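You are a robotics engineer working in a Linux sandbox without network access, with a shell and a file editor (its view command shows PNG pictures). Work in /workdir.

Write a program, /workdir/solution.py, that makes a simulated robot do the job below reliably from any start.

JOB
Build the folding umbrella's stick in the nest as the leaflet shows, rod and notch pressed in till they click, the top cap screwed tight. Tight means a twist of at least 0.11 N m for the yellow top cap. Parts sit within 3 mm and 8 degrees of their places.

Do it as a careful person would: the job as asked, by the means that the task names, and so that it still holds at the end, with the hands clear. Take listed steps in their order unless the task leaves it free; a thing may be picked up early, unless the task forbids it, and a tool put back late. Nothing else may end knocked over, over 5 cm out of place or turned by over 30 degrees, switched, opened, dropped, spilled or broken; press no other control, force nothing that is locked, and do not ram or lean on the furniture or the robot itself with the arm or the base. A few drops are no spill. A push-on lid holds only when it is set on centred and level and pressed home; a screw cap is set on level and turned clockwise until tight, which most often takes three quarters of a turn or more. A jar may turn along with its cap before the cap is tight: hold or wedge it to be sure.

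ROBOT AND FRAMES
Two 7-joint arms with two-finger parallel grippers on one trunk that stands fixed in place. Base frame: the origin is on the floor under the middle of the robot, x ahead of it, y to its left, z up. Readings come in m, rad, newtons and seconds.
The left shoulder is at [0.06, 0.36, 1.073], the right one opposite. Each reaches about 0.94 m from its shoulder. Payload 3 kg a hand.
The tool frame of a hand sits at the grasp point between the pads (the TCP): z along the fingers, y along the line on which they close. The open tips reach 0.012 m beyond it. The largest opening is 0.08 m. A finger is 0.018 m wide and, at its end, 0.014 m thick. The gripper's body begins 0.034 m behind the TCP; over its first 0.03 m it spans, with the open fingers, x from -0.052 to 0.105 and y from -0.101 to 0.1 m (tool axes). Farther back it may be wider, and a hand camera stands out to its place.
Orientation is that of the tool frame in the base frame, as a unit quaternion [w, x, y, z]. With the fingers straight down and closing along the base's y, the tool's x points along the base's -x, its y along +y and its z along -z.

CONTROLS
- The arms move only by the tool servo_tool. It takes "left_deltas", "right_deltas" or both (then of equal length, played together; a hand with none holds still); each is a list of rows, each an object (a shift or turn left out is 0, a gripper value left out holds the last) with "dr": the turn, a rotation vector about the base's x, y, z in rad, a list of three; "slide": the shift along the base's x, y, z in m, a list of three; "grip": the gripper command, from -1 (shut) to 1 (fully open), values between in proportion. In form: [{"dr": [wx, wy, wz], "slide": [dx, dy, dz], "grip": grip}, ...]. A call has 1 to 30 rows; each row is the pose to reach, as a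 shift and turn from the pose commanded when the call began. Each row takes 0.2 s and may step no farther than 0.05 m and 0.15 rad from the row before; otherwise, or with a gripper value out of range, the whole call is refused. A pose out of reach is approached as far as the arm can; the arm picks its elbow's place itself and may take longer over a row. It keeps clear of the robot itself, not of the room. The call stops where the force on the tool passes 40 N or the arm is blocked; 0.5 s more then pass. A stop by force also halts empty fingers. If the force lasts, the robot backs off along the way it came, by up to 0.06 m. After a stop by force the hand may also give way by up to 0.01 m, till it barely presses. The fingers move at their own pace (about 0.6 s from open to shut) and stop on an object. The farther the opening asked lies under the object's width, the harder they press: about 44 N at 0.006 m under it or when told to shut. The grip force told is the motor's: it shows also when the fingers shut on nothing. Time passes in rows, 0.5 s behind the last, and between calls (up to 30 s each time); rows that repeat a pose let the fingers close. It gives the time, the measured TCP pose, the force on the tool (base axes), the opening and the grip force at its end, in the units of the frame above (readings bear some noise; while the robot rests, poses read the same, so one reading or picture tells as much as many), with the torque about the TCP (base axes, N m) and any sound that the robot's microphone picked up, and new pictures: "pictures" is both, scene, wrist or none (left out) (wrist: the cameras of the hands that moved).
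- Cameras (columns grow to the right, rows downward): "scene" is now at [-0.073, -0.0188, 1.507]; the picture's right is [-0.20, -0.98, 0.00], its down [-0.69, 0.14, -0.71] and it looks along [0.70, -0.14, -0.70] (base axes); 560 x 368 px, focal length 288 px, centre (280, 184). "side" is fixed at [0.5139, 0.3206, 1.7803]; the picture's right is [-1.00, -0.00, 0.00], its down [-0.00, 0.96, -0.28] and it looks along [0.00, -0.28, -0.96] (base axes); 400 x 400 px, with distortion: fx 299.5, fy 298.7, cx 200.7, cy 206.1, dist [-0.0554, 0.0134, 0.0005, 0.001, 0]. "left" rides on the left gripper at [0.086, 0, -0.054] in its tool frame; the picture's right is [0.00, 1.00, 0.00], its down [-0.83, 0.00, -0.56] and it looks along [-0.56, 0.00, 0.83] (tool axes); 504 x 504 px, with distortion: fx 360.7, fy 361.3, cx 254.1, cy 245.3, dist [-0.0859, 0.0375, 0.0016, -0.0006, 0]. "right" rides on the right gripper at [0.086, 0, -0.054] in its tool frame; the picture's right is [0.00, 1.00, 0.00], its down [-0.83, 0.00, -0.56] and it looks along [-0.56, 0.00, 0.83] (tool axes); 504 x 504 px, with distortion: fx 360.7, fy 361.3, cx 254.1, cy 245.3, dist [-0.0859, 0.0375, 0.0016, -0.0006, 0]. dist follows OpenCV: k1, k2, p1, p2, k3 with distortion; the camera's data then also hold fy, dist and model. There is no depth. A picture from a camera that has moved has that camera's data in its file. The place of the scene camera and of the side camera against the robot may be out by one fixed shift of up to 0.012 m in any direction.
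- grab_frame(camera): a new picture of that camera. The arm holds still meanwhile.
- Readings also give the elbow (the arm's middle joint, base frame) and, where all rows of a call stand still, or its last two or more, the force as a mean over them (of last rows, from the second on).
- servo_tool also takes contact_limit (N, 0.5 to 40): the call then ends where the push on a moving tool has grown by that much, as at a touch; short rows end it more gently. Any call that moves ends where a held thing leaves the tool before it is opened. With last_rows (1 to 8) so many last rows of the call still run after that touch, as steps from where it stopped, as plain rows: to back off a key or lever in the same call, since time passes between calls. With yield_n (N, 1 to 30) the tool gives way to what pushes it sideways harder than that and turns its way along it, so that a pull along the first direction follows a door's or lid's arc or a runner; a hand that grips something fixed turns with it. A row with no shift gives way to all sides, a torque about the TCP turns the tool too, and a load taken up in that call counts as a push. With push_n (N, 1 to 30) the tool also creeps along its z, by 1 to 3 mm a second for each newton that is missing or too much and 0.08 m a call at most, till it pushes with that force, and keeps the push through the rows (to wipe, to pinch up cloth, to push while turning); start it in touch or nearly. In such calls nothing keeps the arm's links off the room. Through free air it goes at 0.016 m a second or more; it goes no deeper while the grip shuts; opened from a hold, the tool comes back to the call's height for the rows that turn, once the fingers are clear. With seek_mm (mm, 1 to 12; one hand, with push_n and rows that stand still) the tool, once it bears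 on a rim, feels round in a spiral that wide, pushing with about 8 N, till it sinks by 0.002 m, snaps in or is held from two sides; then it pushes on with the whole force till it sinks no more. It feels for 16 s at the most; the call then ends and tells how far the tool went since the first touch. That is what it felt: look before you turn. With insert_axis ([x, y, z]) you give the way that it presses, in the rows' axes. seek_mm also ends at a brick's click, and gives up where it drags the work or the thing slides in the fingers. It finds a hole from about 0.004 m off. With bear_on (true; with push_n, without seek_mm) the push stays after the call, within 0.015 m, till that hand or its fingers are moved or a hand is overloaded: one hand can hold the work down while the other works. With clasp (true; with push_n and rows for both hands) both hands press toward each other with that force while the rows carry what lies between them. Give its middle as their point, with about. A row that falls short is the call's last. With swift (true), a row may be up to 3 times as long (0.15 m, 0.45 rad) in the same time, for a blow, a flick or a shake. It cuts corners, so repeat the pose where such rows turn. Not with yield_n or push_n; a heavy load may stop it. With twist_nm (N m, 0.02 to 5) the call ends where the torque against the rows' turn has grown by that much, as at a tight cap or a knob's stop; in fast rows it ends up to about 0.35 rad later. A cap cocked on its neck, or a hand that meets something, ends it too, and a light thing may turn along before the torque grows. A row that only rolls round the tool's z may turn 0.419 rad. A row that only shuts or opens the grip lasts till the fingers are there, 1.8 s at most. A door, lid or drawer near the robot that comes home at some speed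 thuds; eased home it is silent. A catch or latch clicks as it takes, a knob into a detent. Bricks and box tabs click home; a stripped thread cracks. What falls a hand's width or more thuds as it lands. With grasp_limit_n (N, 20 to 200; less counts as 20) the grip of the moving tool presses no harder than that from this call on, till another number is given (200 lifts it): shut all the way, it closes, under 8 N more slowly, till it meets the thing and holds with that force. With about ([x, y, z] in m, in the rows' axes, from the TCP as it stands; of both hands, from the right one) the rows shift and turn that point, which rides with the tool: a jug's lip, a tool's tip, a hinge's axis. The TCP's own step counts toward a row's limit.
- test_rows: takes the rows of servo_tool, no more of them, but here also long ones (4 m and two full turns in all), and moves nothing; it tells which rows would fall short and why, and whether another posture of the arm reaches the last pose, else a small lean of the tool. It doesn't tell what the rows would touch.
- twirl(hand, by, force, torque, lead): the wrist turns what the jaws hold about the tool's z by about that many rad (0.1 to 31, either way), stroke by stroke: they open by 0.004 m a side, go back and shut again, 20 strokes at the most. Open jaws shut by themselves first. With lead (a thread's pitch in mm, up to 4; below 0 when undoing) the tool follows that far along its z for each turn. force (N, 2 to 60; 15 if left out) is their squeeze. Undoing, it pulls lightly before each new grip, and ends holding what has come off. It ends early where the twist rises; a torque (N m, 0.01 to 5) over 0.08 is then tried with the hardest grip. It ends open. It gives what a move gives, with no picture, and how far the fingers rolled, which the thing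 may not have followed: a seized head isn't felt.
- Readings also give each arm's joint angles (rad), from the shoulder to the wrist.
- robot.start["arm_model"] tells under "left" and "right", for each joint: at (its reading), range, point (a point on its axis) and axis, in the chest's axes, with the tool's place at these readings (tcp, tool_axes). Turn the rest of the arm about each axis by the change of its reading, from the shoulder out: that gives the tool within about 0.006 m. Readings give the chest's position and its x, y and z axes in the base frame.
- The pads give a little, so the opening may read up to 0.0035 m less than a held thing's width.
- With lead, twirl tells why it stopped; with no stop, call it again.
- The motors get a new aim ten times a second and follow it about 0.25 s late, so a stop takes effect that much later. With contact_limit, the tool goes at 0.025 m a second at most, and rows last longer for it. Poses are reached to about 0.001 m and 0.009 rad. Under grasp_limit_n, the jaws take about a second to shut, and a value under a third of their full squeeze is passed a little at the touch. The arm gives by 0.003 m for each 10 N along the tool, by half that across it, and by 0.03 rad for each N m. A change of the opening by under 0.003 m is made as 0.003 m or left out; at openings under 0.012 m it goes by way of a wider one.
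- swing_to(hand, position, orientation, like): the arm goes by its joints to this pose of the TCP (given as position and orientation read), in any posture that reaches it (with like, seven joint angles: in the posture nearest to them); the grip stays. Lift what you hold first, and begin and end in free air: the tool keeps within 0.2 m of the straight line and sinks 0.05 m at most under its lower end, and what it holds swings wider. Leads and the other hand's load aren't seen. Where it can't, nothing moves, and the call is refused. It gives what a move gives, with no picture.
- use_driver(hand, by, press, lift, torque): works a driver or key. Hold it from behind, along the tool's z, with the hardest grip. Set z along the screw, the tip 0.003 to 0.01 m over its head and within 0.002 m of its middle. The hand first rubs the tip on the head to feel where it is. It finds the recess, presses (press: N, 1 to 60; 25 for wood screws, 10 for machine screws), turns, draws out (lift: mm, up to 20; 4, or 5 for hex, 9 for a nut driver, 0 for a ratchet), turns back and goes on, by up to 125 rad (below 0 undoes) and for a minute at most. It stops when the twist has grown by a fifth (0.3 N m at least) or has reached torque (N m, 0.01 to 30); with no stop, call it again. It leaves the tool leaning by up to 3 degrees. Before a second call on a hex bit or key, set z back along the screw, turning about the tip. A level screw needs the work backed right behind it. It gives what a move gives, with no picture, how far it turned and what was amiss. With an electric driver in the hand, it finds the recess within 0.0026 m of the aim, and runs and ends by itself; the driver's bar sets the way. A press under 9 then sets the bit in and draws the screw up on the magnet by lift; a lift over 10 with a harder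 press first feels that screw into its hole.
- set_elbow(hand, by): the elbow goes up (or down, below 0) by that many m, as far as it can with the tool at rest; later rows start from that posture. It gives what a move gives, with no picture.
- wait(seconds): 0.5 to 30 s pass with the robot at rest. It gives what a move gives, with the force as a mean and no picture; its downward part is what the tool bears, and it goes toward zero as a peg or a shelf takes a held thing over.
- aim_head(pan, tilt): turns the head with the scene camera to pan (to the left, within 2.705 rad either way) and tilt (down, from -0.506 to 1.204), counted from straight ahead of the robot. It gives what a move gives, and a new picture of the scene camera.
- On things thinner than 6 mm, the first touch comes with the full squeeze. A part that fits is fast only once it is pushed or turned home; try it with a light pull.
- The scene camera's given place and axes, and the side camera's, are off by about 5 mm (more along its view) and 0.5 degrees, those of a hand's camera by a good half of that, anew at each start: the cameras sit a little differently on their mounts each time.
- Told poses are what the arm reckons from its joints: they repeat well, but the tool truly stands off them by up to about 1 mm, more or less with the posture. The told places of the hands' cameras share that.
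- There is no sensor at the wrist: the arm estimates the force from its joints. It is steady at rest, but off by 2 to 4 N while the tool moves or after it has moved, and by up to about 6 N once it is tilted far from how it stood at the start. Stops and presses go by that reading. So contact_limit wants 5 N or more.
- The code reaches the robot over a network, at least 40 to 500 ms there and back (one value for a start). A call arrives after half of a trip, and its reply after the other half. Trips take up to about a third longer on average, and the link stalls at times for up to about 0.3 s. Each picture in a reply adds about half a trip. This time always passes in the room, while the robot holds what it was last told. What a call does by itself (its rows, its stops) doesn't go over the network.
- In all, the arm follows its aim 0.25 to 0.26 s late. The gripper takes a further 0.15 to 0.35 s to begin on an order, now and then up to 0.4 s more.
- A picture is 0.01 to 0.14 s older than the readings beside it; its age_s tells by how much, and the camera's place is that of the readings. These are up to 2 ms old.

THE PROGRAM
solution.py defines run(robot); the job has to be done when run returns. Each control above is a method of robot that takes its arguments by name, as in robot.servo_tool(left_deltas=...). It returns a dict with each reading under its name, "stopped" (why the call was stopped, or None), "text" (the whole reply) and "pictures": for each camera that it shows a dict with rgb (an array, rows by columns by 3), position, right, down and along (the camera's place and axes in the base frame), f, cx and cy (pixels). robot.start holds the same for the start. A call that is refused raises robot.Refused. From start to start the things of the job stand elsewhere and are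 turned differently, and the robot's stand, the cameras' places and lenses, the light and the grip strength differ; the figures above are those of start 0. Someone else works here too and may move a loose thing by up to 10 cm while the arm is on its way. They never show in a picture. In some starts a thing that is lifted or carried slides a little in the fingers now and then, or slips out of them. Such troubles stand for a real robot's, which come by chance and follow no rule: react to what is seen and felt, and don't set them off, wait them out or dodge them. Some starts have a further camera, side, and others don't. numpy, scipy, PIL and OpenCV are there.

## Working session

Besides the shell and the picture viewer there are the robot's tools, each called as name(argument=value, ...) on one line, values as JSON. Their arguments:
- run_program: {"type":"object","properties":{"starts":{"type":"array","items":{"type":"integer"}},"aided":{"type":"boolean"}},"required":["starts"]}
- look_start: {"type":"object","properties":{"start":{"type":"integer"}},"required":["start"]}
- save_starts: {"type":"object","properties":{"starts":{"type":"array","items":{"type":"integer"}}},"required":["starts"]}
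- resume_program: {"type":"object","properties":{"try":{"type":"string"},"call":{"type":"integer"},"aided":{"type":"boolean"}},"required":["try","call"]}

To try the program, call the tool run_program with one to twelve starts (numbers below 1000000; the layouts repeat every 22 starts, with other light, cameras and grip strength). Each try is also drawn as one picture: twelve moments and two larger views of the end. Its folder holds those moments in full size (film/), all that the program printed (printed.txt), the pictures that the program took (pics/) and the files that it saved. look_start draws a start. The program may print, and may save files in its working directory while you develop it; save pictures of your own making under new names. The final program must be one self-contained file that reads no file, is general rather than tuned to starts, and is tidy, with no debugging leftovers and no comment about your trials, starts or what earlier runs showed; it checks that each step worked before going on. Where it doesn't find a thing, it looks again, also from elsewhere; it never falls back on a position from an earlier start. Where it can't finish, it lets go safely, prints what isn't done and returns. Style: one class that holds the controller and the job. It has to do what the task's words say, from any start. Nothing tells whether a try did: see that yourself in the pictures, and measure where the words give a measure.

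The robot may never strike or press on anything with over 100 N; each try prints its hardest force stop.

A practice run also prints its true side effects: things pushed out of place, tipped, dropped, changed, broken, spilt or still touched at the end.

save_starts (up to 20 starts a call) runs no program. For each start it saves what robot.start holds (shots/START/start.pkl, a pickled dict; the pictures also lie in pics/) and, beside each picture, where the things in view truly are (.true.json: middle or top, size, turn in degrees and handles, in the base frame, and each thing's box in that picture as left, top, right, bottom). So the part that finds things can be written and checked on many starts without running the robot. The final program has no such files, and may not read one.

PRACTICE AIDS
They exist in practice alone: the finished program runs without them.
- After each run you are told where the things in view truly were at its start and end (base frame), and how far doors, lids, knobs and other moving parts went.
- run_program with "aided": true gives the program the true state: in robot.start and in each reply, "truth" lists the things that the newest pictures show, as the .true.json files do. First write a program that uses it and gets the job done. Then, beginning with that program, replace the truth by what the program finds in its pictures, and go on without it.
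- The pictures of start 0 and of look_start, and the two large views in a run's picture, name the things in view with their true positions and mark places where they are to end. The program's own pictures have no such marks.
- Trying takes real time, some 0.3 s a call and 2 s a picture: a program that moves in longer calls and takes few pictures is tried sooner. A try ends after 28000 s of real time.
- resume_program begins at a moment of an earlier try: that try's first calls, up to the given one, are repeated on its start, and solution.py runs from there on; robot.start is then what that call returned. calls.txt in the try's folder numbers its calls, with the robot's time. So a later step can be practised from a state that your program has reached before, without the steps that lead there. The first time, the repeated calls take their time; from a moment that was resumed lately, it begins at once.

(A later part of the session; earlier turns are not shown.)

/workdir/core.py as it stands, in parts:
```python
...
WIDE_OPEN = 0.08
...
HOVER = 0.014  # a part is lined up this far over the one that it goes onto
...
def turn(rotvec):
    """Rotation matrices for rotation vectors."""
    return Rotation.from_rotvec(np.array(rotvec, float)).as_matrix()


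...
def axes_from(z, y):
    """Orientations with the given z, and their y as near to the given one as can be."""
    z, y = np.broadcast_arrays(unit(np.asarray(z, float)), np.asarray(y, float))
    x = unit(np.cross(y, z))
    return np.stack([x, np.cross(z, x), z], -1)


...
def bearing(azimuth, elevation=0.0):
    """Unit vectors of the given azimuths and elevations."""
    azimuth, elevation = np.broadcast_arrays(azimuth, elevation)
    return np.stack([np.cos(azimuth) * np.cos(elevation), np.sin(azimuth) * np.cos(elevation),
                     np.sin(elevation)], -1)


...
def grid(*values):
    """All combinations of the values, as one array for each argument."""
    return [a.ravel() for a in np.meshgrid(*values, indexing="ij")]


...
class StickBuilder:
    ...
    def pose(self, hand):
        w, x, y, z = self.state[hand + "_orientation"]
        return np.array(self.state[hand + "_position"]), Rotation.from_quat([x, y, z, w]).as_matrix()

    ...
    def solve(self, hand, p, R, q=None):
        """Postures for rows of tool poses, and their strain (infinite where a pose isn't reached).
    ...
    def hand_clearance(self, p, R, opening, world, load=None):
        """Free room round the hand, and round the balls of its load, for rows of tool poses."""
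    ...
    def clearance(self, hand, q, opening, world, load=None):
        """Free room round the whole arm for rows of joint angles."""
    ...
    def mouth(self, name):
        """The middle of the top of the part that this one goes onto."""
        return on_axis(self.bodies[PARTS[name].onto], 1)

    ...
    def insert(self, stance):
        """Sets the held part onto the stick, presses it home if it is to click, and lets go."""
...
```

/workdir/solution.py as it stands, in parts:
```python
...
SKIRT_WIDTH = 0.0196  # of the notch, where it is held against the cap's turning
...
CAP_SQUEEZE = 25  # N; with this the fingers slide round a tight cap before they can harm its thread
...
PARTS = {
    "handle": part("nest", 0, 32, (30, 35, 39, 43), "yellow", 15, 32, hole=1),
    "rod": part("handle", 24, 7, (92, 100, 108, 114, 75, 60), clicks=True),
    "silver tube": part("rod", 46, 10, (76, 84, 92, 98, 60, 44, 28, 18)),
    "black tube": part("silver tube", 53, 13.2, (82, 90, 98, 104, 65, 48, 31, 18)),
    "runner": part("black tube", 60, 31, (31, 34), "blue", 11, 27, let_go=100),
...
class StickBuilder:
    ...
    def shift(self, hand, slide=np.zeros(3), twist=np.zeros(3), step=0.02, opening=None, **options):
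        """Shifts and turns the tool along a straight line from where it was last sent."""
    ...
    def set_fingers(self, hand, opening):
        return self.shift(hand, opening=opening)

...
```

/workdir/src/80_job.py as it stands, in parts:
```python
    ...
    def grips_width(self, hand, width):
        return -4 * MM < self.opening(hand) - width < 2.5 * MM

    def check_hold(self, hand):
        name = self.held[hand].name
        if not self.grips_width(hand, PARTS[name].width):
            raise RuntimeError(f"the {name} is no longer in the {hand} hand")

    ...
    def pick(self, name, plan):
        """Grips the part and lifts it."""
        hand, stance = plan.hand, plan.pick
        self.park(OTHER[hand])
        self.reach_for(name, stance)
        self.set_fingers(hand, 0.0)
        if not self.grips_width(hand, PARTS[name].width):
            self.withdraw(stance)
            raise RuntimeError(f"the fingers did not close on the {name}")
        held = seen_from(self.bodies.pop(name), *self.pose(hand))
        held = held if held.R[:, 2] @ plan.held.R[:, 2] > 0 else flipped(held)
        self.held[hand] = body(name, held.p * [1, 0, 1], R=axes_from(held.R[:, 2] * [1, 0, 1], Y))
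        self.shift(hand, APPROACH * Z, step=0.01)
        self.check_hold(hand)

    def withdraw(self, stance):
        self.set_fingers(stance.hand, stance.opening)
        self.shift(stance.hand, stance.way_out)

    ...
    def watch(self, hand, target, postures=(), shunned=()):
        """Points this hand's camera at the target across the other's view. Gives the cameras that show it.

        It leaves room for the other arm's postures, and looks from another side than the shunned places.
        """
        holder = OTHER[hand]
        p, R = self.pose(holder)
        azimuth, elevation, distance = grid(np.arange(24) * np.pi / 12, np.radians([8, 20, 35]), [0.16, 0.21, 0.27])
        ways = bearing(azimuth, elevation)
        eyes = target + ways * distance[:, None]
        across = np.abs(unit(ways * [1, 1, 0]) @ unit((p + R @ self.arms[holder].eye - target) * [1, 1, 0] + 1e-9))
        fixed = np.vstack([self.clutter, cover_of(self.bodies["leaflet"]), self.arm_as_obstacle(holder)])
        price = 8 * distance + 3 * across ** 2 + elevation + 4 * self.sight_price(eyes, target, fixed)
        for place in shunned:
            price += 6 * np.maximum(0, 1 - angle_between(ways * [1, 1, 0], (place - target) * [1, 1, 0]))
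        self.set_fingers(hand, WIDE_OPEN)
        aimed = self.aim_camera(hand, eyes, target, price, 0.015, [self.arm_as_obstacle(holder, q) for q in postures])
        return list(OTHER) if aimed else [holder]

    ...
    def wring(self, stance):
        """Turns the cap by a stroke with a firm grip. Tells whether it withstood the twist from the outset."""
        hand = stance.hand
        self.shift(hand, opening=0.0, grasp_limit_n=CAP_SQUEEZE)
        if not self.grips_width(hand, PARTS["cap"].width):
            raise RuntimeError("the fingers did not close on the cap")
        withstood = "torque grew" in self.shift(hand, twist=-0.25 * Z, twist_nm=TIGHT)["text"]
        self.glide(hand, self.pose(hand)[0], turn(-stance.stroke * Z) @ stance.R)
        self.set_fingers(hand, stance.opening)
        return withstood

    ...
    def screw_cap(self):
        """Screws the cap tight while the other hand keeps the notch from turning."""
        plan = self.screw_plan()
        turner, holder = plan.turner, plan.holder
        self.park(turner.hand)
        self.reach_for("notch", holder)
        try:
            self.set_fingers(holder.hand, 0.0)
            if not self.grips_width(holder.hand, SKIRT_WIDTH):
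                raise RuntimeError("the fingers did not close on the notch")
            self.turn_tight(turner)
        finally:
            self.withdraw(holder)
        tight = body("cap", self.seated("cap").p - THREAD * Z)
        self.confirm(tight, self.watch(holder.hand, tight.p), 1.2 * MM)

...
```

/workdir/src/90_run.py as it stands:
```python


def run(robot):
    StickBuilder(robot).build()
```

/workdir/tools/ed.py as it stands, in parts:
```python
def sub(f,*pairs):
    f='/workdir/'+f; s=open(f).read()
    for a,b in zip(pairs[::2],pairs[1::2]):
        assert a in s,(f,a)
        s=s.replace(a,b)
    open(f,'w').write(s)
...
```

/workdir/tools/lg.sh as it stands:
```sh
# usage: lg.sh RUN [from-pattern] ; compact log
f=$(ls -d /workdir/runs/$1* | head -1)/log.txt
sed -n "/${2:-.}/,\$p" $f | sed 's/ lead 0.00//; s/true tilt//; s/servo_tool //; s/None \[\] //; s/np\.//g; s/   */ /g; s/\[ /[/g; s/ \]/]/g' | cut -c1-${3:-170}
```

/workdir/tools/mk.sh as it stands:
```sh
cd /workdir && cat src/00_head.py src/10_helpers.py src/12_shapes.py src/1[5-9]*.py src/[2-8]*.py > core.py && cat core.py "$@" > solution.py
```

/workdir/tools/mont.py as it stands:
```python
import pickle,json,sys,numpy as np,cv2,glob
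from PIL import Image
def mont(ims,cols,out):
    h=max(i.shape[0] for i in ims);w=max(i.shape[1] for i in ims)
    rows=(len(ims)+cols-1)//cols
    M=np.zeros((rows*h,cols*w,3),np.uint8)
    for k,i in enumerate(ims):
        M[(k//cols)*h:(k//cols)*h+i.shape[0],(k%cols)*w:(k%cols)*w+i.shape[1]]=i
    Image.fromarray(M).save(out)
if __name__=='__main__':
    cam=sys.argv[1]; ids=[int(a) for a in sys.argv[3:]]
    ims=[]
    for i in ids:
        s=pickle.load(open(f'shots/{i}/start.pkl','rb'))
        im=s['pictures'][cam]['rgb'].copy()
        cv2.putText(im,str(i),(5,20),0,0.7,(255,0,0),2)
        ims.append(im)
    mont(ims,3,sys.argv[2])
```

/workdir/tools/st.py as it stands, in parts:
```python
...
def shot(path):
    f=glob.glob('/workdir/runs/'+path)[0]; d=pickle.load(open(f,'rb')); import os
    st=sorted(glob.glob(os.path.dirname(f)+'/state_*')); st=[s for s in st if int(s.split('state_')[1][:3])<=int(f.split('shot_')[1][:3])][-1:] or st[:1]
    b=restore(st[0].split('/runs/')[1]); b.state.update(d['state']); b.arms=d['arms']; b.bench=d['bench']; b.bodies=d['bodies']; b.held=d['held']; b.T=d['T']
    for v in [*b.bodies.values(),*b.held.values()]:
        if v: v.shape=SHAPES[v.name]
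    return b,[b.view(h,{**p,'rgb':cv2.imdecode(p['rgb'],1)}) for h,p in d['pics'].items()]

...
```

```bash
cd /workdir; sh tools/lg.sh 030_start19 '===== add handle' 190 | sed '/===== add rod/,$d' | head -90; cat tools/st.py; cat tools/ed.py
```

```text
 17 26 ===== add handle real 58s
 25 62 inspect handle [603.3 -352.38 736.21] tilt 89.9 s 0.65 lead 0.20 err [0.2 -0.28 0.25] 90
 25 62 plan right stick cost 2.89 (0.16,1.64) lean -45 foot [21.21 0. 24.71] to [666.77 29.02 770.69] tilt 0 6s
 25 62 pick handle
 25 62 reach_for handle
 31 78 fit handle [602.97 -353.17 736.28] tilt 89.9 s 0.53 err [-0.13 -1.07 0.32] 90 moved [-0.33 -0.79 0.07] off [0. 0.]
 33 82 . right [600.2 -386. 738.1] F [-0.6 -0.8 0.3] open 41.9
 35 85 insert
 40 97 . right [668.3 30.7 798.9] F [0.8 -0.6 -0.1] open 31.0
 41 98 watch ['right'] [440.1 420. 1099.8]
 41 98 line_up right
 42 102 fit 0 [669.08 29.26 738.18] tilt 0.9 s 0.47 moved [0.17 -1. -0.04] off [-1.35 -0.8]
 42 102 fit nest [670.18 29.3 738.21] tilt 0.5 s 0.49 moved [1.27 -0.96 0.] off [-1.35 -0.8]
 42 102 fit handle [669.71 31.61 766.05] tilt 0.5 s 0.49 err [-0.11 -0.31 1.05] 0 moved [-0.05 0.05 0.21] off [-0.8 -0.74]
 42 102 fit handle [670.29 32.2 766.11] tilt 0.8 s 0.50 err [0.6 0.3 1.1] 0 moved [0.52 0.63 0.27] off [-1.17 -0.75]
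 42 102 fit handle [670.75 32.58 766.16] tilt 1.0 s 0.51 err [1.14 0.67 1.16] 0 moved [0.98 1.02 0.32] off [-1.33 -0.76]
 44 105 fit 0 [670.11 29.33 738.2] tilt 0.5 s 0.51 moved [-0.07 0.03 -0.01] off [0.43 -1.49]
 44 105 fit nest [670.07 29.32 738.21] tilt 0.5 s 0.51 moved [-0.12 0.02 -0.] off [0.43 -1.49]
 44 105 fit handle [669.05 30.2 765.83] tilt 0.1 s 0.47 err [-0.98 0.23 0.83] 0 moved [0.1 -0.01 0.16] off [-0.05 -1.42]
 44 105 fit handle [669.93 30.57 765.95] tilt 0.1 s 0.47 err [-0.12 0.58 0.95] 0 moved [0.98 0.37 0.28] off [0.29 -1.44]
 44 105 fit handle [670.48 30.86 766.02] tilt 0.1 s 0.47 err [0.45 0.85 1.02] 0 moved [1.53 0.65 0.35] off [0.41 -1.45]
 45 106 . right [668.1 27.6 792.] F [0.6 0. 0.] open 31.0
 46 107 . right [668.4 28. 787.4] F [0.4 -0.7 -0.4] open 31.0
 47 109 . right stopped in row 4 (right hand): the force on the tool changed by as much as was asked; the commanded pose now lies on the row's line, as far along as the tool got [] [668.2 28
 47 109 lower False [670.13 29.52 749.04] F [0.8 -0.5 0.2] err [0.04 -0.46 1.04] 0
 49 111 watch ['right'] [440.1 420. 1099.8]
 49 111 line_up right
 50 115 fit 0 [670.14 29.2 738.22] tilt 0.5 s 0.51 moved [0.08 -0.12 0.] off [0.22 -0.28]
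 50 115 fit nest [670.14 29.19 738.21] tilt 0.5 s 0.51 moved [0.08 -0.13 0.] off [0.22 -0.28]
 50 115 fit handle [670.78 29.73 765.79] tilt 0.2 s 0.48 err [-0.29 -0.25 0.79] 0 moved [0.25 0.11 -0.24] off [-0.04 -0.25]
 50 115 fit handle [671.37 29.98 765.85] tilt 0.1 s 0.47 err [0.33 0.02 0.85] 0 moved [0.84 0.36 -0.19] off [0.14 -0.24]
 50 115 fit handle [671.84 30.22 765.92] tilt 0.2 s 0.47 err [0.77 0.25 0.92] 0 moved [1.3 0.6 -0.12] off [0.21 -0.24]
 51 117 . right [668.1 28.1 791.7] F [0. 0.2 -0.2] open 31.0
 52 118 . right [668.2 27.9 787.8] F [0.3 0.1 -0.3] open 31.0
 53 120 . right stopped in row 5 (right hand): the force on the tool changed by as much as was asked; the commanded pose now lies on the row's line, as far along as the tool got [] [668.1 28
 53 120 lower True [670.2 29.4 738.69] F [1.8 0.3 1.] err [-0.82 -0.55 0.69] 0
 53 120 let_go right
 55 123 confirm
 56 124 fit 0 [669.85 28.98 738.17] tilt 0.5 s 0.51 moved [-0.29 -0.21 -0.04] off [0.7 -2.48]
 56 124 fit handle [670.63 29.38 739.03] tilt 0.4 s 0.61 err [-0.55 -0.61 1.03] 0 moved [0.54 0.09 0.82] off [0.69 -2.4]
import sys,pickle,glob,time; sys.path.insert(0,'/workdir'); sys.path.insert(0,'/workdir/tools')
from core import *
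np.set_printoptions(suppress=True,linewidth=200,precision=3)
def restore(path):
    d=pickle.load(open(glob.glob('/workdir/runs/'+path)[0],'rb')); b=StickBuilder.__new__(StickBuilder); vars(b).update(d)
    for k,v in b.bodies.items(): v.shape=SHAPES[k]
    for a in b.arms.values(): a.trail=getattr(a,'trail',[])
    return b

import json
from PIL import Image
def views_from(b,run,num,openings):
    pics={}
    for h in OTHER:
        f=glob.glob(f'/workdir/runs/{run}*/pics/{num:03d}_{h}.json')
        if not f: continue
        d={k:(np.array(v) if isinstance(v,list) else v) for k,v in json.load(open(f[0])).items()}; d['rgb']=np.array(Image.open(f[0][:-4]+'png').convert('RGB')); pics[h]=d
        R=axes_from(d['along'],d['down'])@b.arms[h].eye_axes.T; x,y,z,w=Rotation.from_matrix(R).as_quat()
        b.state.update({h+'_position':d['position']-R@b.arms[h].eye,h+'_orientation':[w,x,y,z],h+'_opening':openings[h]})
    return [b.view(h,d) for h,d in pics.items()]
def draw(b,v,things,c,mm=36,size=450,offset=None):
    v=Record(**vars(v))
    if offset is not None: v.offset=offset
    u=b.project(v,np.array(c)); s=size/2/(mm/1000/((c-v.p)@v.R[:,2])*v.focal[0])
    M=np.array([[s,0,size/2-s*u[0]],[0,s,size/2-s*u[1]]])
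    im=cv2.warpAffine((255*(v.rgb/255)**.7).astype(np.uint8),M,(size,size),flags=cv2.INTER_CUBIC)
    for t in things:
        _,px,_,_=b.outline(v,t,[o for o in things if o is not t])
        for x in px@M[:,:2].T+M[:,2]: cv2.circle(im,(int(x[0]*16),int(x[1]*16)),14,(255,0,0),-1,cv2.LINE_AA,4)
    return im
from mont import mont
def shot(path):
    f=glob.glob('/workdir/runs/'+path)[0]; d=pickle.load(open(f,'rb')); import os
    st=sorted(glob.glob(os.path.dirname(f)+'/state_*')); st=[s for s in st if int(s.split('state_')[1][:3])<=int(f.split('shot_')[1][:3])][-1:] or st[:1]
    b=restore(st[0].split('/runs/')[1]); b.state.update(d['state']); b.arms=d['arms']; b.bench=d['bench']; b.bodies=d['bodies']; b.held=d['held']; b.T=d['T']
    for v in [*b.bodies.values(),*b.held.values()]:
        if v: v.shape=SHAPES[v.name]
    return b,[b.view(h,{**p,'rgb':cv2.imdecode(p['rgb'],1)}) for h,p in d['pics'].items()]

def views(run,pat,lo=0,hi=999):
    out=[]
    for f in sorted(glob.glob(f'/workdir/runs/{run}/{pat}')):
        if lo<=int(f.split('shot_')[1][:3])<=hi:
            b,vs=shot(f.split('/runs/')[1]); out+=vs
    return b,out
def firsts(b,run):
    b.first_views=pickle.load(open(glob.glob(f'/workdir/runs/{run}/state_*_handle.pkl')[0],'rb'))['first_views']
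    for v in b.first_views: v.rgb=v.rgb.astype(np.float32)
def sub(f,*pairs):
    f='/workdir/'+f; s=open(f).read()
    for a,b in zip(pairs[::2],pairs[1::2]):
        assert a in s,(f,a)
        s=s.replace(a,b)
    open(f,'w').write(s)
def cut(f,start,end,new):
    f='/workdir/'+f; s=open(f).read(); a=s.index(start); b=s.index(end,a) if end else len(s)
    open(f,'w').write(s[:a]+new+s[b:])
```

```bash
cd /workdir; cat > /tmp/w.py <<'EOF'
import sys; sys.path.insert(0,'/workdir/tools')
from st import *
b,vs=shot('030_start19/shot_042*')
hand='left'; holder='right'; target=b.mouth('handle')+HOVER/2*Z
print(b.pose('right'), b.bodies['leaflet'].p, b.bodies['board'].p)
for els,ds in (([8,20,35],[.16,.21,.27]),([50],[.16,.21,.27]),([20,35,50],[.33])):
    az,el,d=grid(np.arange(24)*np.pi/12,np.radians(els),ds)
    eyes=target+bearing(az,el)*d[:,None]
    arm,world=b.arms[hand],b.world(hand)
    index, roll = grid(np.arange(len(eyes)), np.arange(12) * np.pi / 6)
    R = axes_from((target - eyes)[index], -Z + 0.01 * X) @ turn(np.outer(roll, Z)) @ arm.eye_axes.T
    p=eyes[index]-R@arm.eye
    k=np.flatnonzero(R[:,2,2]<.1); hc=b.hand_clearance(p[k],R[k],WIDE_OPEN,world); k=k[hc>.015]
    q,c=b.solve(hand,p[k],R[k]); cl=b.clearance(hand,q,WIDE_OPEN,world)
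    g=np.isfinite(c)&(cl>.015)
    print(els,ds,len(k),np.isfinite(c).sum(),g.sum(),sorted({(int(np.degrees(az[index[i]])),int(np.degrees(el[index[i]])+.5),d[index[i]]) for i in k[g]})[:60])
EOF
python3 /tmp/w.py
```

```text
(array([0.668, 0.031, 0.799]), array([[-0.614, -0.5  ,  0.611],
       [-0.354,  0.866,  0.353],
       [-0.706,  0.   , -0.708]])) [0.63  0.349 0.721] [ 0.642 -0.199  0.732]
[8, 20, 35] [0.16, 0.21, 0.27] 47 0 0 []
[50] [0.16, 0.21, 0.27] 46 4 4 [(0, 50, np.float64(0.27)), (330, 50, np.float64(0.27)), (344, 50, np.float64(0.27))]
[20, 35, 50] [0.33] 225 43 38 [(14, 50, np.float64(0.33)), (29, 35, np.float64(0.33)), (105, 50, np.float64(0.33)), (119, 35, np.float64(0.33)), (119, 50, np.float64(0.33)), (135, 20, np.float64(0.33)), (135, 35, np.float64(0.33)), (135, 50, np.float64(0.33)), (150, 20, np.float64(0.33)), (150, 35, np.float64(0.33)), (150, 50, np.float64(0.33)), (165, 20, np.float64(0.33)), (165, 35, np.float64(0.33)), (165, 50, np.float64(0.33))]
```

```bash
cd /workdir; cat > /tmp/e.py <<'EOF'
import sys; sys.path.insert(0,'/workdir/tools')
from ed import *
sub('src/80_job.py',
'''    def check_hold(self, hand):''','''    def shut_on(self, hand, name, width, **options):
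        """Shuts the fingers on a part; again where a stop has halted them."""
        shut = any(not self.shift(hand, opening=0.0, **options)["stopped"] for _ in range(3))
        if not shut or not self.grips_width(hand, width):
            raise RuntimeError(f"the fingers did not close on the {name}")

    def check_hold(self, hand):''',
'''        self.set_fingers(hand, 0.0)
        if not self.grips_width(hand, PARTS[name].width):
            self.withdraw(stance)
            raise RuntimeError(f"the fingers did not close on the {name}")
''','''        try:
            self.shut_on(hand, name, PARTS[name].width)
        except RuntimeError:
            self.withdraw(stance)
            raise
''',
'''        self.shift(hand, opening=0.0, grasp_limit_n=CAP_SQUEEZE)
        if not self.grips_width(hand, PARTS["cap"].width):
            raise RuntimeError("the fingers did not close on the cap")
''','''        self.shut_on(hand, "cap", PARTS["cap"].width, grasp_limit_n=CAP_SQUEEZE)
''',
'''            self.set_fingers(holder.hand, 0.0)
            if not self.grips_width(holder.hand, SKIRT_WIDTH):
                raise RuntimeError("the fingers did not close on the notch")
''','''            self.shut_on(holder.hand, "notch", SKIRT_WIDTH)
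''',
'''        azimuth, elevation, distance = grid(np.arange(24) * np.pi / 12, np.radians([8, 20, 35]), [0.16, 0.21, 0.27])
''','''        azimuth, elevation, distance = grid(np.arange(24) * np.pi / 12, np.radians([8, 20, 35]),
                                            [0.16, 0.21, 0.27, 0.33])
''')
EOF
python3 /tmp/e.py; sh tools/mk.sh src/90_run.py; python3 -c "import solution"; awk 'length>120' solution.py; grep -n "opening=0.0\|set_fingers(.*, 0.0)" solution.py; grep -h "servo_tool.*stopped" runs/02[4-9]*/log.txt runs/03*/log.txt | sed 's/.*hand): //' | cut -c1-60 | sort | uniq -c
```

```text
1379:        shut = any(not self.shift(hand, opening=0.0, **options)["stopped"] for _ in range(3))
     64 the force on the tool changed by as much as was asked; the c
      1 the force on the tool passed its limit at 40 N (the readings
      3 the held thing left the tool; the commanded pose is now the 
     17 the torque grew by the amount asked; the commanded pose is n
```

run_program(starts=[22,23,24,25,26,27])

```text
start 22: the program ran to its end; ended at 707 s after 310 calls; force stops 1, the hardest at 40 N; side effects: none; picture: runs/032_start22/film.png
truly, at the start (base frame, m): yellow handle middle [0.574, -0.312, 0.743], turned 71.0 degrees; silver tube middle [0.76, -0.156, 0.784], turned -95.0 degrees; black tube middle [0.754, -0.215, 0.787], turned -95.0 degrees; blue runner middle [0.692, -0.278, 0.75], turned -107.0 degrees; white rosette middle [0.677, -0.209, 0.744], turned -95.0 degrees; thin inner rod middle [0.765, -0.096, 0.792], turned -95.0 degrees; grey notch middle [0.729, -0.353, 0.735], turned -63.0 degrees; yellow top cap middle [0.563, -0.159, 0.728], turned 45.0 degrees; handle nest middle [0.72, 0.03, 0.736], turned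 -90.0 degrees; stick leaflet middle [0.689, 0.355, 0.853], turned -84.0 degrees
truly, at the end (base frame, m): yellow handle middle [0.72, 0.03, 0.761], turned 102.0 degrees; silver tube middle [0.72, 0.03, 0.836], turned -88.0 degrees; black tube middle [0.72, 0.03, 0.846], turned -88.0 degrees; blue runner middle [0.72, 0.03, 0.816], turned -100.0 degrees; white rosette middle [0.719, 0.03, 0.911], turned -168.0 degrees; grey notch middle [0.72, 0.03, 0.906], turned -47.0 degrees; yellow top cap middle [0.72, 0.03, 0.921], turned 86.0 degrees; stick leaflet middle [0.689, 0.355, 0.853], turned -84.0 degrees
truly, parts that move: stretcher turns from 0 (shut) to 165 (open) degrees: 0 at the start, 0 to 0 on the way, 0 at the end; stretcher turns from 0 (shut) to 165 (open) degrees: 0 at the start, 0 to 0 on the way, 0 at the end; stretcher turns from 0 (shut) to 165 (open) degrees: 0 at the start, 0 to 0 on the way, 0 at the end; stretcher turns from 0 (shut) to 165 (open) degrees: 0 at the start, 0 to 0 on the way, 0 at the end; handle of the blue end nippers turns from 0 (shut) to 15 (open) degrees: 15 at the start, 15 to 15 on the way, 15 at the end; spare end of the long tie wire turns from -130 (shut) to 130 (open) degrees: 0 at the start, 0 to 0 on the way, 0 at the end; spare end of the long tie wire turns from -130 (shut) to 130 (open) degrees: 0 at the start, 0 to 0 on the way, 0 at the end; spare end of the long tie wire turns from -130 (shut) to 130 (open) degrees: 0 at the start, 0 to 0 on the way, 0 at the end
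The stick is built and its cap is tight.

start 23: the program ran to its end; ended at 1104 s after 455 calls; force stops 0; side effects: none; picture: runs/032_start23/film.png
truly, at the start (base frame, m): yellow handle middle [0.748, -0.179, 0.743], turned -107.0 degrees; silver tube middle [0.78, 0.03, 0.784], turned -90.0 degrees; black tube middle [0.78, -0.03, 0.787], turned -90.0 degrees; blue runner middle [0.848, -0.112, 0.733], turned -89.0 degrees; white rosette middle [0.702, -0.03, 0.744], turned -90.0 degrees; thin inner rod middle [0.78, 0.09, 0.792], turned -90.0 degrees; grey notch middle [0.64, 0.113, 0.735], turned 45.0 degrees; yellow top cap middle [0.853, -0.019, 0.728], turned 153.0 degrees; stick parts board middle [0.74, 0.0, 0.737], turned -90.0 degrees; handle nest middle [0.77, 0.23, 0.736], turned -90.0 degrees; stick leaflet middle [0.745, 0.527, 0.853], turned -89.0 degrees; handle of the blue end nippers middle [0.904, -0.043, 0.725], turned to 15.0 degrees (shut 0.0, open 15.0); blue end nippers middle [0.922, -0.05, 0.725], turned -118.0 degrees
truly, at the end (base frame, m): yellow handle middle [0.77, 0.23, 0.761], turned -73.0 degrees; silver tube middle [0.77, 0.229, 0.836], turned -16.0 degrees; black tube middle [0.77, 0.229, 0.846], turned -16.0 degrees; blue runner middle [0.77, 0.229, 0.815], turned -52.0 degrees; white rosette middle [0.77, 0.23, 0.911], turned -51.0 degrees; thin inner rod middle [0.77, 0.23, 0.822], turned -46.0 degrees; grey notch middle [0.77, 0.23, 0.906], turned 78.0 degrees; yellow top cap middle [0.77, 0.23, 0.921], turned -33.0 degrees; stick leaflet middle [0.745, 0.527, 0.853], turned -89.0 degrees
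truly, parts that move: handle of the blue end nippers turns from 0 (shut) to 15 (open) degrees: 15 at the start, 15 to 15 on the way, 15 at the end; stretcher turns from 0 (shut) to 165 (open) degrees: 0 at the start, 0 to 0 on the way, 0 at the end; stretcher turns from 0 (shut) to 165 (open) degrees: 0 at the start, 0 to 0 on the way, 0 at the end; stretcher turns from 0 (shut) to 165 (open) degrees: 0 at the start, 0 to 0 on the way, 0 at the end; stretcher turns from 0 (shut) to 165 (open) degrees: 0 at the start, 0 to 0 on the way, 0 at the end; spare end of the long tie wire turns from -130 (shut) to 130 (open) degrees: 0 at the start, 0 to 0 on the way, 0 at the end; spare end of the long tie wire turns from -130 (shut) to 130 (open) degrees: 0 at the start, 0 to 0 on the way, 0 at the end; spare end of the long tie wire turns from -130 (shut) to 130 (open) degrees: 0 at the start, 0 to 0 on the way, 0 at the end
Trying again: the handle is no longer in the left hand.
The stick is built and its cap is tight.

start 24: the program ran to its end; ended at 1514 s after 652 calls; force stops 0; side effects: none; picture: runs/032_start24/film.png
truly, at the start (base frame, m): yellow handle middle [0.759, -0.063, 0.736], turned -88.0 degrees; silver tube middle [0.68, -0.12, 0.784], turned -90.0 degrees; black tube middle [0.68, -0.18, 0.787], turned -90.0 degrees; blue runner middle [0.573, -0.008, 0.738], turned 60.0 degrees; white rosette middle [0.602, -0.18, 0.744], turned -90.0 degrees; thin inner rod middle [0.68, -0.06, 0.792], turned -90.0 degrees; grey notch middle [0.748, -0.189, 0.735], turned 30.0 degrees; yellow top cap middle [0.54, -0.137, 0.728], turned -70.0 degrees; stick leaflet middle [0.635, 0.371, 0.853], turned -90.0 degrees; handle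 nest middle [0.67, 0.08, 0.736], turned -90.0 degrees; stretcher middle [0.778, 0.239, 0.721], turned to 0.0 degrees (shut 0.0, open 165.0); stretcher middle [0.796, 0.235, 0.721], turned to 0.0 degrees (shut 0.0, open 165.0); stretcher middle [0.812, 0.231, 0.721], turned to 0.0 degrees (shut 0.0, open 165.0); stretcher middle [0.83, 0.239, 0.721], turned to 0.0 degrees (shut 0.0, open 165.0); stretcher middle [0.846, 0.235, 0.721], turned to 0.0 degrees (shut 0.0, open 165.0); umbrella rib middle [0.775, 0.383, 0.721], turned -90.0 degrees
truly, at the end (base frame, m): yellow handle middle [0.67, 0.08, 0.761], turned -14.0 degrees; silver tube middle [0.67, 0.08, 0.836], turned -81.0 degrees; black tube middle [0.67, 0.08, 0.846], turned -81.0 degrees; blue runner middle [0.67, 0.08, 0.815], turned 135.0 degrees; white rosette middle [0.669, 0.079, 0.911], turned -111.0 degrees; thin inner rod middle [0.67, 0.08, 0.822], turned -92.0 degrees; grey notch middle [0.669, 0.08, 0.906], turned 108.0 degrees; yellow top cap middle [0.669, 0.08, 0.921], turned -31.0 degrees; stick leaflet middle [0.635, 0.371, 0.853], turned -90.0 degrees
truly, parts that move: stretcher turns from 0 (shut) to 165 (open) degrees: 0 at the start, 0 to 0 on the way, 0 at the end; stretcher turns from 0 (shut) to 165 (open) degrees: 0 at the start, 0 to 0 on the way, 0 at the end; stretcher turns from 0 (shut) to 165 (open) degrees: 0 at the start, 0 to 0 on the way, 0 at the end; stretcher turns from 0 (shut) to 165 (open) degrees: 0 at the start, 0 to 0 on the way, 0 at the end; stretcher turns from 0 (shut) to 165 (open) degrees: 0 at the start, 0 to 0 on the way, 0 at the end; handle of the blue end nippers turns from 0 (shut) to 15 (open) degrees: 15 at the start, 15 to 15 on the way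, 15 at the end; desk fan vanes turns from 0 (shut) to 180 (open) degrees: 0 at the start, 0 to 0 on the way, 0 at the end; spare end of the long tie wire turns from -130 (shut) to 130 (open) degrees: 0 at the start, 0 to 0 on the way, 0 at the end
Trying again: the notch was not found.
Trying again: the notch was not found.
Trying again: the notch was not found.
The stick is built and its cap is tight.

start 25: the program ran to its end; ended at 940 s after 414 calls; force stops 0; side effects: none; picture: runs/032_start25/film.png
truly, at the start (base frame, m): yellow handle middle [0.563, -0.039, 0.743], turned 91.0 degrees; silver tube middle [0.679, -0.177, 0.784], turned -90.0 degrees; black tube middle [0.679, -0.237, 0.787], turned -90.0 degrees; blue runner middle [0.653, -0.377, 0.738], turned -52.0 degrees; white rosette middle [0.601, -0.237, 0.744], turned -90.0 degrees; thin inner rod middle [0.679, -0.117, 0.792], turned -90.0 degrees; grey notch middle [0.638, -0.049, 0.732], turned 93.0 degrees; yellow top cap middle [0.687, -0.071, 0.734], turned -147.0 degrees; handle nest middle [0.67, 0.03, 0.736], turned -90.0 degrees; stick leaflet middle [0.634, 0.351, 0.853], turned -88.0 degrees; stretcher middle [0.778, 0.189, 0.721], turned to 0.0 degrees (shut 0.0, open 165.0); stretcher middle [0.796, 0.185, 0.721], turned to 0.0 degrees (shut 0.0, open 165.0); stretcher middle [0.812, 0.181, 0.721], turned to 0.0 degrees (shut 0.0, open 165.0); stretcher middle [0.83, 0.189, 0.721], turned to 0.0 degrees (shut 0.0, open 165.0); stretcher middle [0.846, 0.185, 0.721], turned to 0.0 degrees (shut 0.0, open 165.0); stretcher middle [0.864, 0.181, 0.721], turned to 0.0 degrees (shut 0.0, open 165.0)
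truly, at the end (base frame, m): yellow handle middle [0.67, 0.03, 0.761], turned 89.0 degrees; silver tube middle [0.671, 0.029, 0.836], turned -93.0 degrees; black tube middle [0.671, 0.029, 0.846], turned -93.0 degrees; blue runner middle [0.67, 0.029, 0.816], turned -34.0 degrees; white rosette middle [0.67, 0.03, 0.911], turned -137.0 degrees; thin inner rod middle [0.67, 0.03, 0.822], turned -78.0 degrees; grey notch middle [0.671, 0.029, 0.906], turned -107.0 degrees; yellow top cap middle [0.671, 0.029, 0.921], turned 117.0 degrees; stick leaflet middle [0.634, 0.351, 0.853], turned -88.0 degrees
truly, parts that move: stretcher turns from 0 (shut) to 165 (open) degrees: 0 at the start, 0 to 0 on the way, 0 at the end; stretcher turns from 0 (shut) to 165 (open) degrees: 0 at the start, 0 to 0 on the way, 0 at the end; stretcher turns from 0 (shut) to 165 (open) degrees: 0 at the start, 0 to 0 on the way, 0 at the end; stretcher turns from 0 (shut) to 165 (open) degrees: 0 at the start, 0 to 0 on the way, 0 at the end; stretcher turns from 0 (shut) to 165 (open) degrees: 0 at the start, 0 to 0 on the way, 0 at the end; stretcher turns from 0 (shut) to 165 (open) degrees: 0 at the start, 0 to 0 on the way, 0 at the end; handle of the blue end nippers turns from 0 (shut) to 15 (open) degrees: 15 at the start, 15 to 15 on the way, 15 at the end; spare end of the long tie wire turns from -130 (shut) to 130 (open) degrees: 0 at the start, 0 to 0 on the way, 0 at the end
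The stick is built and its cap is tight.

start 26: the program ran to its end; ended at 1034 s after 402 calls; force stops 0; side effects: none; picture: runs/032_start26/film.png
truly, at the start (base frame, m): yellow handle middle [0.794, -0.01, 0.743], turned -28.0 degrees; silver tube middle [0.723, -0.011, 0.784], turned -89.0 degrees; black tube middle [0.724, -0.071, 0.787], turned -89.0 degrees; blue runner middle [0.663, -0.185, 0.733], turned 91.0 degrees; white rosette middle [0.646, -0.072, 0.744], turned -89.0 degrees; thin inner rod middle [0.722, 0.049, 0.792], turned -89.0 degrees; grey notch middle [0.641, 0.118, 0.732], turned 109.0 degrees; yellow top cap middle [0.567, -0.045, 0.728], turned -26.0 degrees; handle nest middle [0.72, 0.18, 0.736], turned -90.0 degrees; stick parts board middle [0.683, -0.041, 0.737], turned -89.0 degrees; stick leaflet middle [0.681, 0.5, 0.853], turned -88.0 degrees; stretcher middle [0.828, 0.339, 0.721], turned to 0.0 degrees (shut 0.0, open 165.0); stretcher middle [0.846, 0.335, 0.721], turned to 0.0 degrees (shut 0.0, open 165.0); handle of the blue end nippers middle [0.854, -0.093, 0.725], turned to 15.0 degrees (shut 0.0, open 15.0); stretcher middle [0.862, 0.331, 0.721], turned to 0.0 degrees (shut 0.0, open 165.0); blue end nippers middle [0.872, -0.1, 0.725], turned -118.0 degrees
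truly, at the end (base frame, m): yellow handle middle [0.72, 0.179, 0.761], turned 35.0 degrees; silver tube middle [0.72, 0.179, 0.836], turned -78.0 degrees; black tube middle [0.719, 0.179, 0.846], turned -78.0 degrees; blue runner middle [0.72, 0.179, 0.815], turned -150.0 degrees; white rosette middle [0.72, 0.18, 0.911], turned -31.0 degrees; grey notch middle [0.719, 0.179, 0.906], turned -126.0 degrees; yellow top cap middle [0.719, 0.179, 0.921], turned -31.0 degrees; stick leaflet middle [0.681, 0.5, 0.853], turned -88.0 degrees
truly, parts that move: stretcher turns from 0 (shut) to 165 (open) degrees: 0 at the start, 0 to 0 on the way, 0 at the end; stretcher turns from 0 (shut) to 165 (open) degrees: 0 at the start, 0 to 0 on the way, 0 at the end; handle of the blue end nippers turns from 0 (shut) to 15 (open) degrees: 15 at the start, 15 to 15 on the way, 15 at the end; stretcher turns from 0 (shut) to 165 (open) degrees: 0 at the start, 0 to 0 on the way, 0 at the end; stretcher turns from 0 (shut) to 165 (open) degrees: 0 at the start, 0 to 0 on the way, 0 at the end; stretcher turns from 0 (shut) to 165 (open) degrees: 0 at the start, 0 to 0 on the way, 0 at the end; spare end of the long tie wire turns from -130 (shut) to 130 (open) degrees: 0 at the start, 0 to 0 on the way, 0 at the end; spare end of the long tie wire turns from -130 (shut) to 130 (open) degrees: 0 at the start, 0 to 0 on the way, 0 at the end
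The stick is built and its cap is tight.

start 27: the program ran to its end; ended at 905 s after 393 calls; force stops 0; side effects: none; picture: runs/032_start27/film.png
truly, at the start (base frame, m): yellow handle middle [0.754, -0.023, 0.736], turned -46.0 degrees; silver tube middle [0.686, -0.146, 0.784], turned -92.0 degrees; black tube middle [0.684, -0.206, 0.787], turned -92.0 degrees; blue runner middle [0.738, -0.201, 0.738], turned 43.0 degrees; white rosette middle [0.606, -0.203, 0.744], turned -92.0 degrees; thin inner rod middle [0.688, -0.086, 0.792], turned -92.0 degrees; grey notch middle [0.536, -0.267, 0.735], turned -67.0 degrees; yellow top cap middle [0.523, -0.049, 0.728], turned 44.0 degrees; handle nest middle [0.67, 0.08, 0.736], turned -90.0 degrees; stick parts board middle [0.645, -0.174, 0.737], turned -92.0 degrees; stretcher middle [0.778, 0.239, 0.721], turned to 0.0 degrees (shut 0.0, open 165.0); stick leaflet middle [0.65, 0.381, 0.853], turned -91.0 degrees; single notch middle [0.855, 0.07, 0.726], turned -90.0 degrees; stretcher middle [0.796, 0.235, 0.721], turned to 0.0 degrees (shut 0.0, open 165.0); stretcher middle [0.812, 0.231, 0.721], turned to 0.0 degrees (shut 0.0, open 165.0); single notch middle [0.855, 0.025, 0.726], turned -75.0 degrees
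truly, at the end (base frame, m): yellow handle middle [0.67, 0.08, 0.761], turned 80.0 degrees; silver tube middle [0.67, 0.08, 0.836], turned -79.0 degrees; black tube middle [0.67, 0.08, 0.846], turned -79.0 degrees; blue runner middle [0.67, 0.079, 0.816], turned 87.0 degrees; white rosette middle [0.67, 0.08, 0.911], turned -125.0 degrees; grey notch middle [0.67, 0.079, 0.906], turned -12.0 degrees; yellow top cap middle [0.67, 0.079, 0.921], turned 25.0 degrees; stick leaflet middle [0.65, 0.381, 0.853], turned -91.0 degrees
truly, parts that move: stretcher turns from 0 (shut) to 165 (open) degrees: 0 at the start, 0 to 0 on the way, 0 at the end; stretcher turns from 0 (shut) to 165 (open) degrees: 0 at the start, 0 to 0 on the way, 0 at the end; stretcher turns from 0 (shut) to 165 (open) degrees: 0 at the start, 0 to 0 on the way, 0 at the end; stretcher turns from 0 (shut) to 165 (open) degrees: 0 at the start, 0 to 0 on the way, 0 at the end; stretcher turns from 0 (shut) to 165 (open) degrees: 0 at the start, 0 to 0 on the way, 0 at the end; stretcher turns from 0 (shut) to 165 (open) degrees: 0 at the start, 0 to 0 on the way, 0 at the end; handle of the blue end nippers turns from 0 (shut) to 15 (open) degrees: 15 at the start, 15 to 15 on the way, 15 at the end; desk fan vanes turns from 0 (shut) to 180 (open) degrees: 0 at the start, 0 to 0 on the way, 0 at the end
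The stick is built and its cap is tight.
```

```bash
cd /workdir; ls runs/032_start22 runs/032_start22/film; grep -vc xx runs/032_start22/calls.txt; head -5 runs/032_start22/calls.txt; grep -i "stop\|force" runs/032_start22/calls.txt | head; ls runs/032_start24/pics | wc -l; ls runs/032_start24/pics | grep png | tr '\n' ' '
```

```text
runs/032_start22:
calls.txt
film
film.png
pics
printed.txt
solution.py

runs/032_start22/film:
00_0s.png
01_23s.png
02_73s.png
03_98s.png
04_123s.png
05_171s.png
06_214s.png
07_300s.png
08_373s.png
09_461s.png
10_654s.png
11_707s.png
310
1 1.3 s servo_tool
2 2.7 s servo_tool
3 4.2 s swing_to
4 5.2 s servo_tool
5 7.0 s swing_to
270
000_left.png 000_right.png 000_scene.png 000_side.png 007_left.png 010_left.png 016_right.png 019_right.png 022_right.png 026_right.png 033_right.png 040_right.png 045_right.png 069_left.png 074_left.png 082_left.png 099_left.png 099_right.png 102_left.png 102_right.png 108_left.png 108_right.png 120_right.png 135_left.png 135_right.png 145_left.png 145_right.png 155_right.png 167_left.png 167_right.png 174_left.png 174_right.png 182_right.png 194_left.png 194_right.png 201_left.png 201_right.png 210_right.png 213_right.png 221_left.png 235_left.png 235_right.png 237_left.png 237_right.png 244_left.png 244_right.png 253_left.png 256_left.png 261_right.png 264_right.png 267_right.png 270_right.png 274_right.png 278_right.png 283_right.png 288_left.png 291_left.png 293_left.png 300_right.png 302_right.png 304_right.png 307_right.png 311_right.png 316_right.png 323_left.png 326_left.png 331_right.png 335_right.png 338_right.png 343_left.png 347_left.png 351_left.png 353_left.png 359_right.png 361_right.png 363_right.png 366_right.png 368_right.png 372_right.png 375_right.png 381_left.png 384_left.png 390_right.png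 393_right.png 396_right.png 401_left.png 405_left.png 410_left.png 412_left.png 417_right.png 419_right.png 421_right.png 424_right.png 427_right.png 431_right.png 435_right.png 442_left.png 445_left.png 450_right.png 454_right.png 457_right.png 459_right.png 461_right.png 464_right.png 468_right.png 475_left.png 479_left.png 483_left.png 485_left.png 491_right.png 493_right.png 495_right.png 498_right.png 501_right.png 507_right.png 520_left.png 520_right.png 531_left.png 531_right.png 540_right.png 554_left.png 554_right.png 561_left.png 561_right.png 568_right.png 572_right.png 577_right.png 591_left.png 591_right.png 597_left.png 597_right.png 607_right.png 615_left.png 709_left.png 709_right.png 
```

View /workdir/runs/032_start24/film.png

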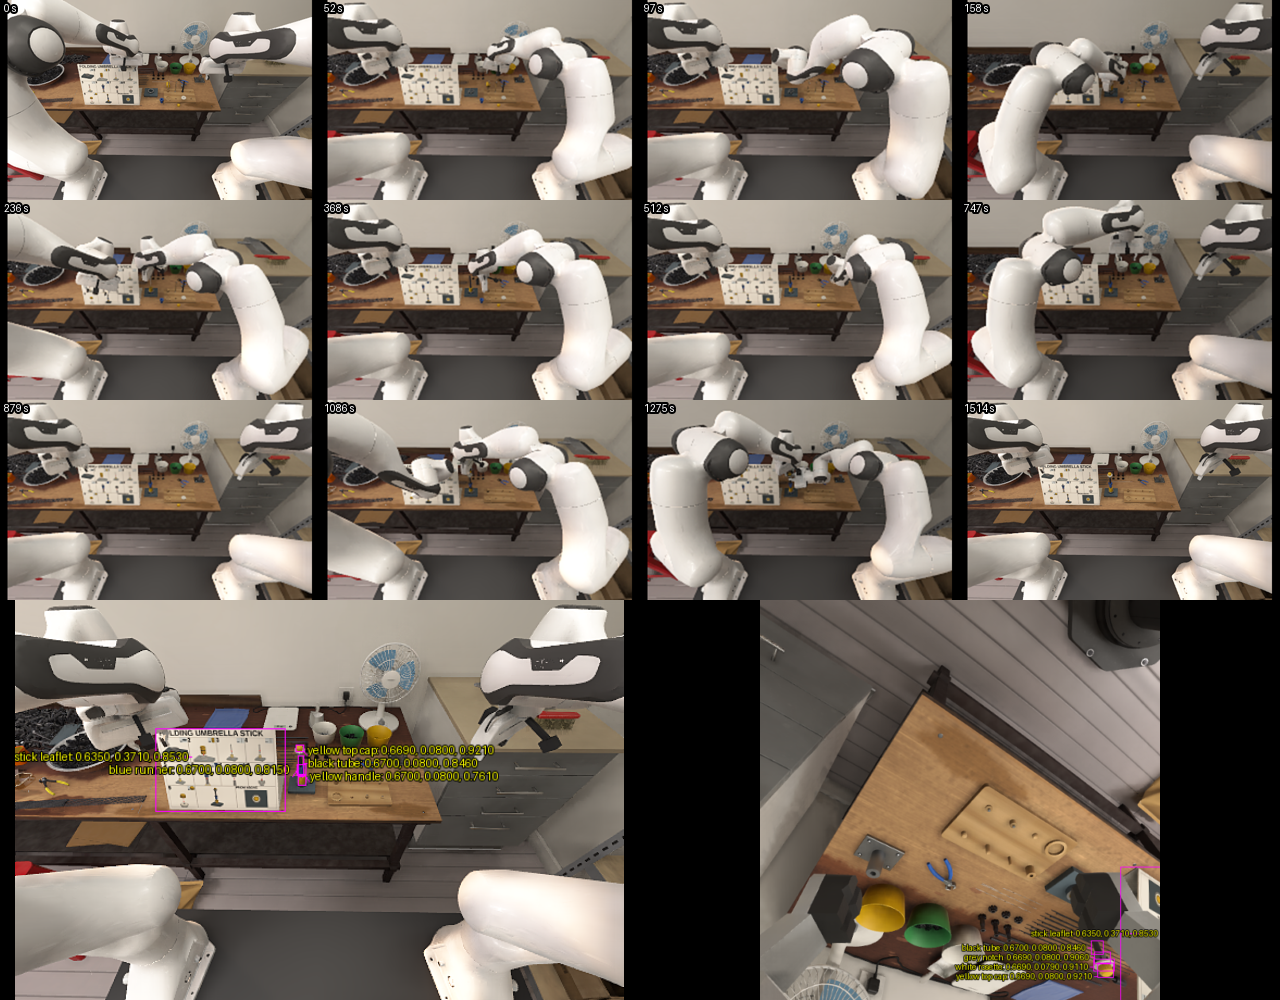

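```bash
cd /workdir; cat tools/mont.py; python3 - <<'EOF'
import cv2,numpy as np
n='007_left 016_right 019_right 022_right 253_left 256_left 261_right 264_right 267_right 270_right 274_right 278_right 283_right 498_right 501_right 507_right'.split()
ims=[]
for k in n:
    im=cv2.resize(cv2.imread(f'runs/032_start24/pics/{k}.png'),(380,380),interpolation=cv2.INTER_AREA); cv2.putText(im,k,(3,14),0,.5,(0,255,0),1); ims.append(im)
cv2.imwrite('v/a.png',np.vstack([np.hstack(ims[i:i+4]) for i in range(0,16,4)]))
EOF
```

```text
import pickle,json,sys,numpy as np,cv2,glob
from PIL import Image
def mont(ims,cols,out):
    h=max(i.shape[0] for i in ims);w=max(i.shape[1] for i in ims)
    rows=(len(ims)+cols-1)//cols
    M=np.zeros((rows*h,cols*w,3),np.uint8)
    for k,i in enumerate(ims):
        M[(k//cols)*h:(k//cols)*h+i.shape[0],(k%cols)*w:(k%cols)*w+i.shape[1]]=i
    Image.fromarray(M).save(out)
if __name__=='__main__':
    cam=sys.argv[1]; ids=[int(a) for a in sys.argv[3:]]
    ims=[]
    for i in ids:
        s=pickle.load(open(f'shots/{i}/start.pkl','rb'))
        im=s['pictures'][cam]['rgb'].copy()
        cv2.putText(im,str(i),(5,20),0,0.7,(255,0,0),2)
        ims.append(im)
    mont(ims,3,sys.argv[2])
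```

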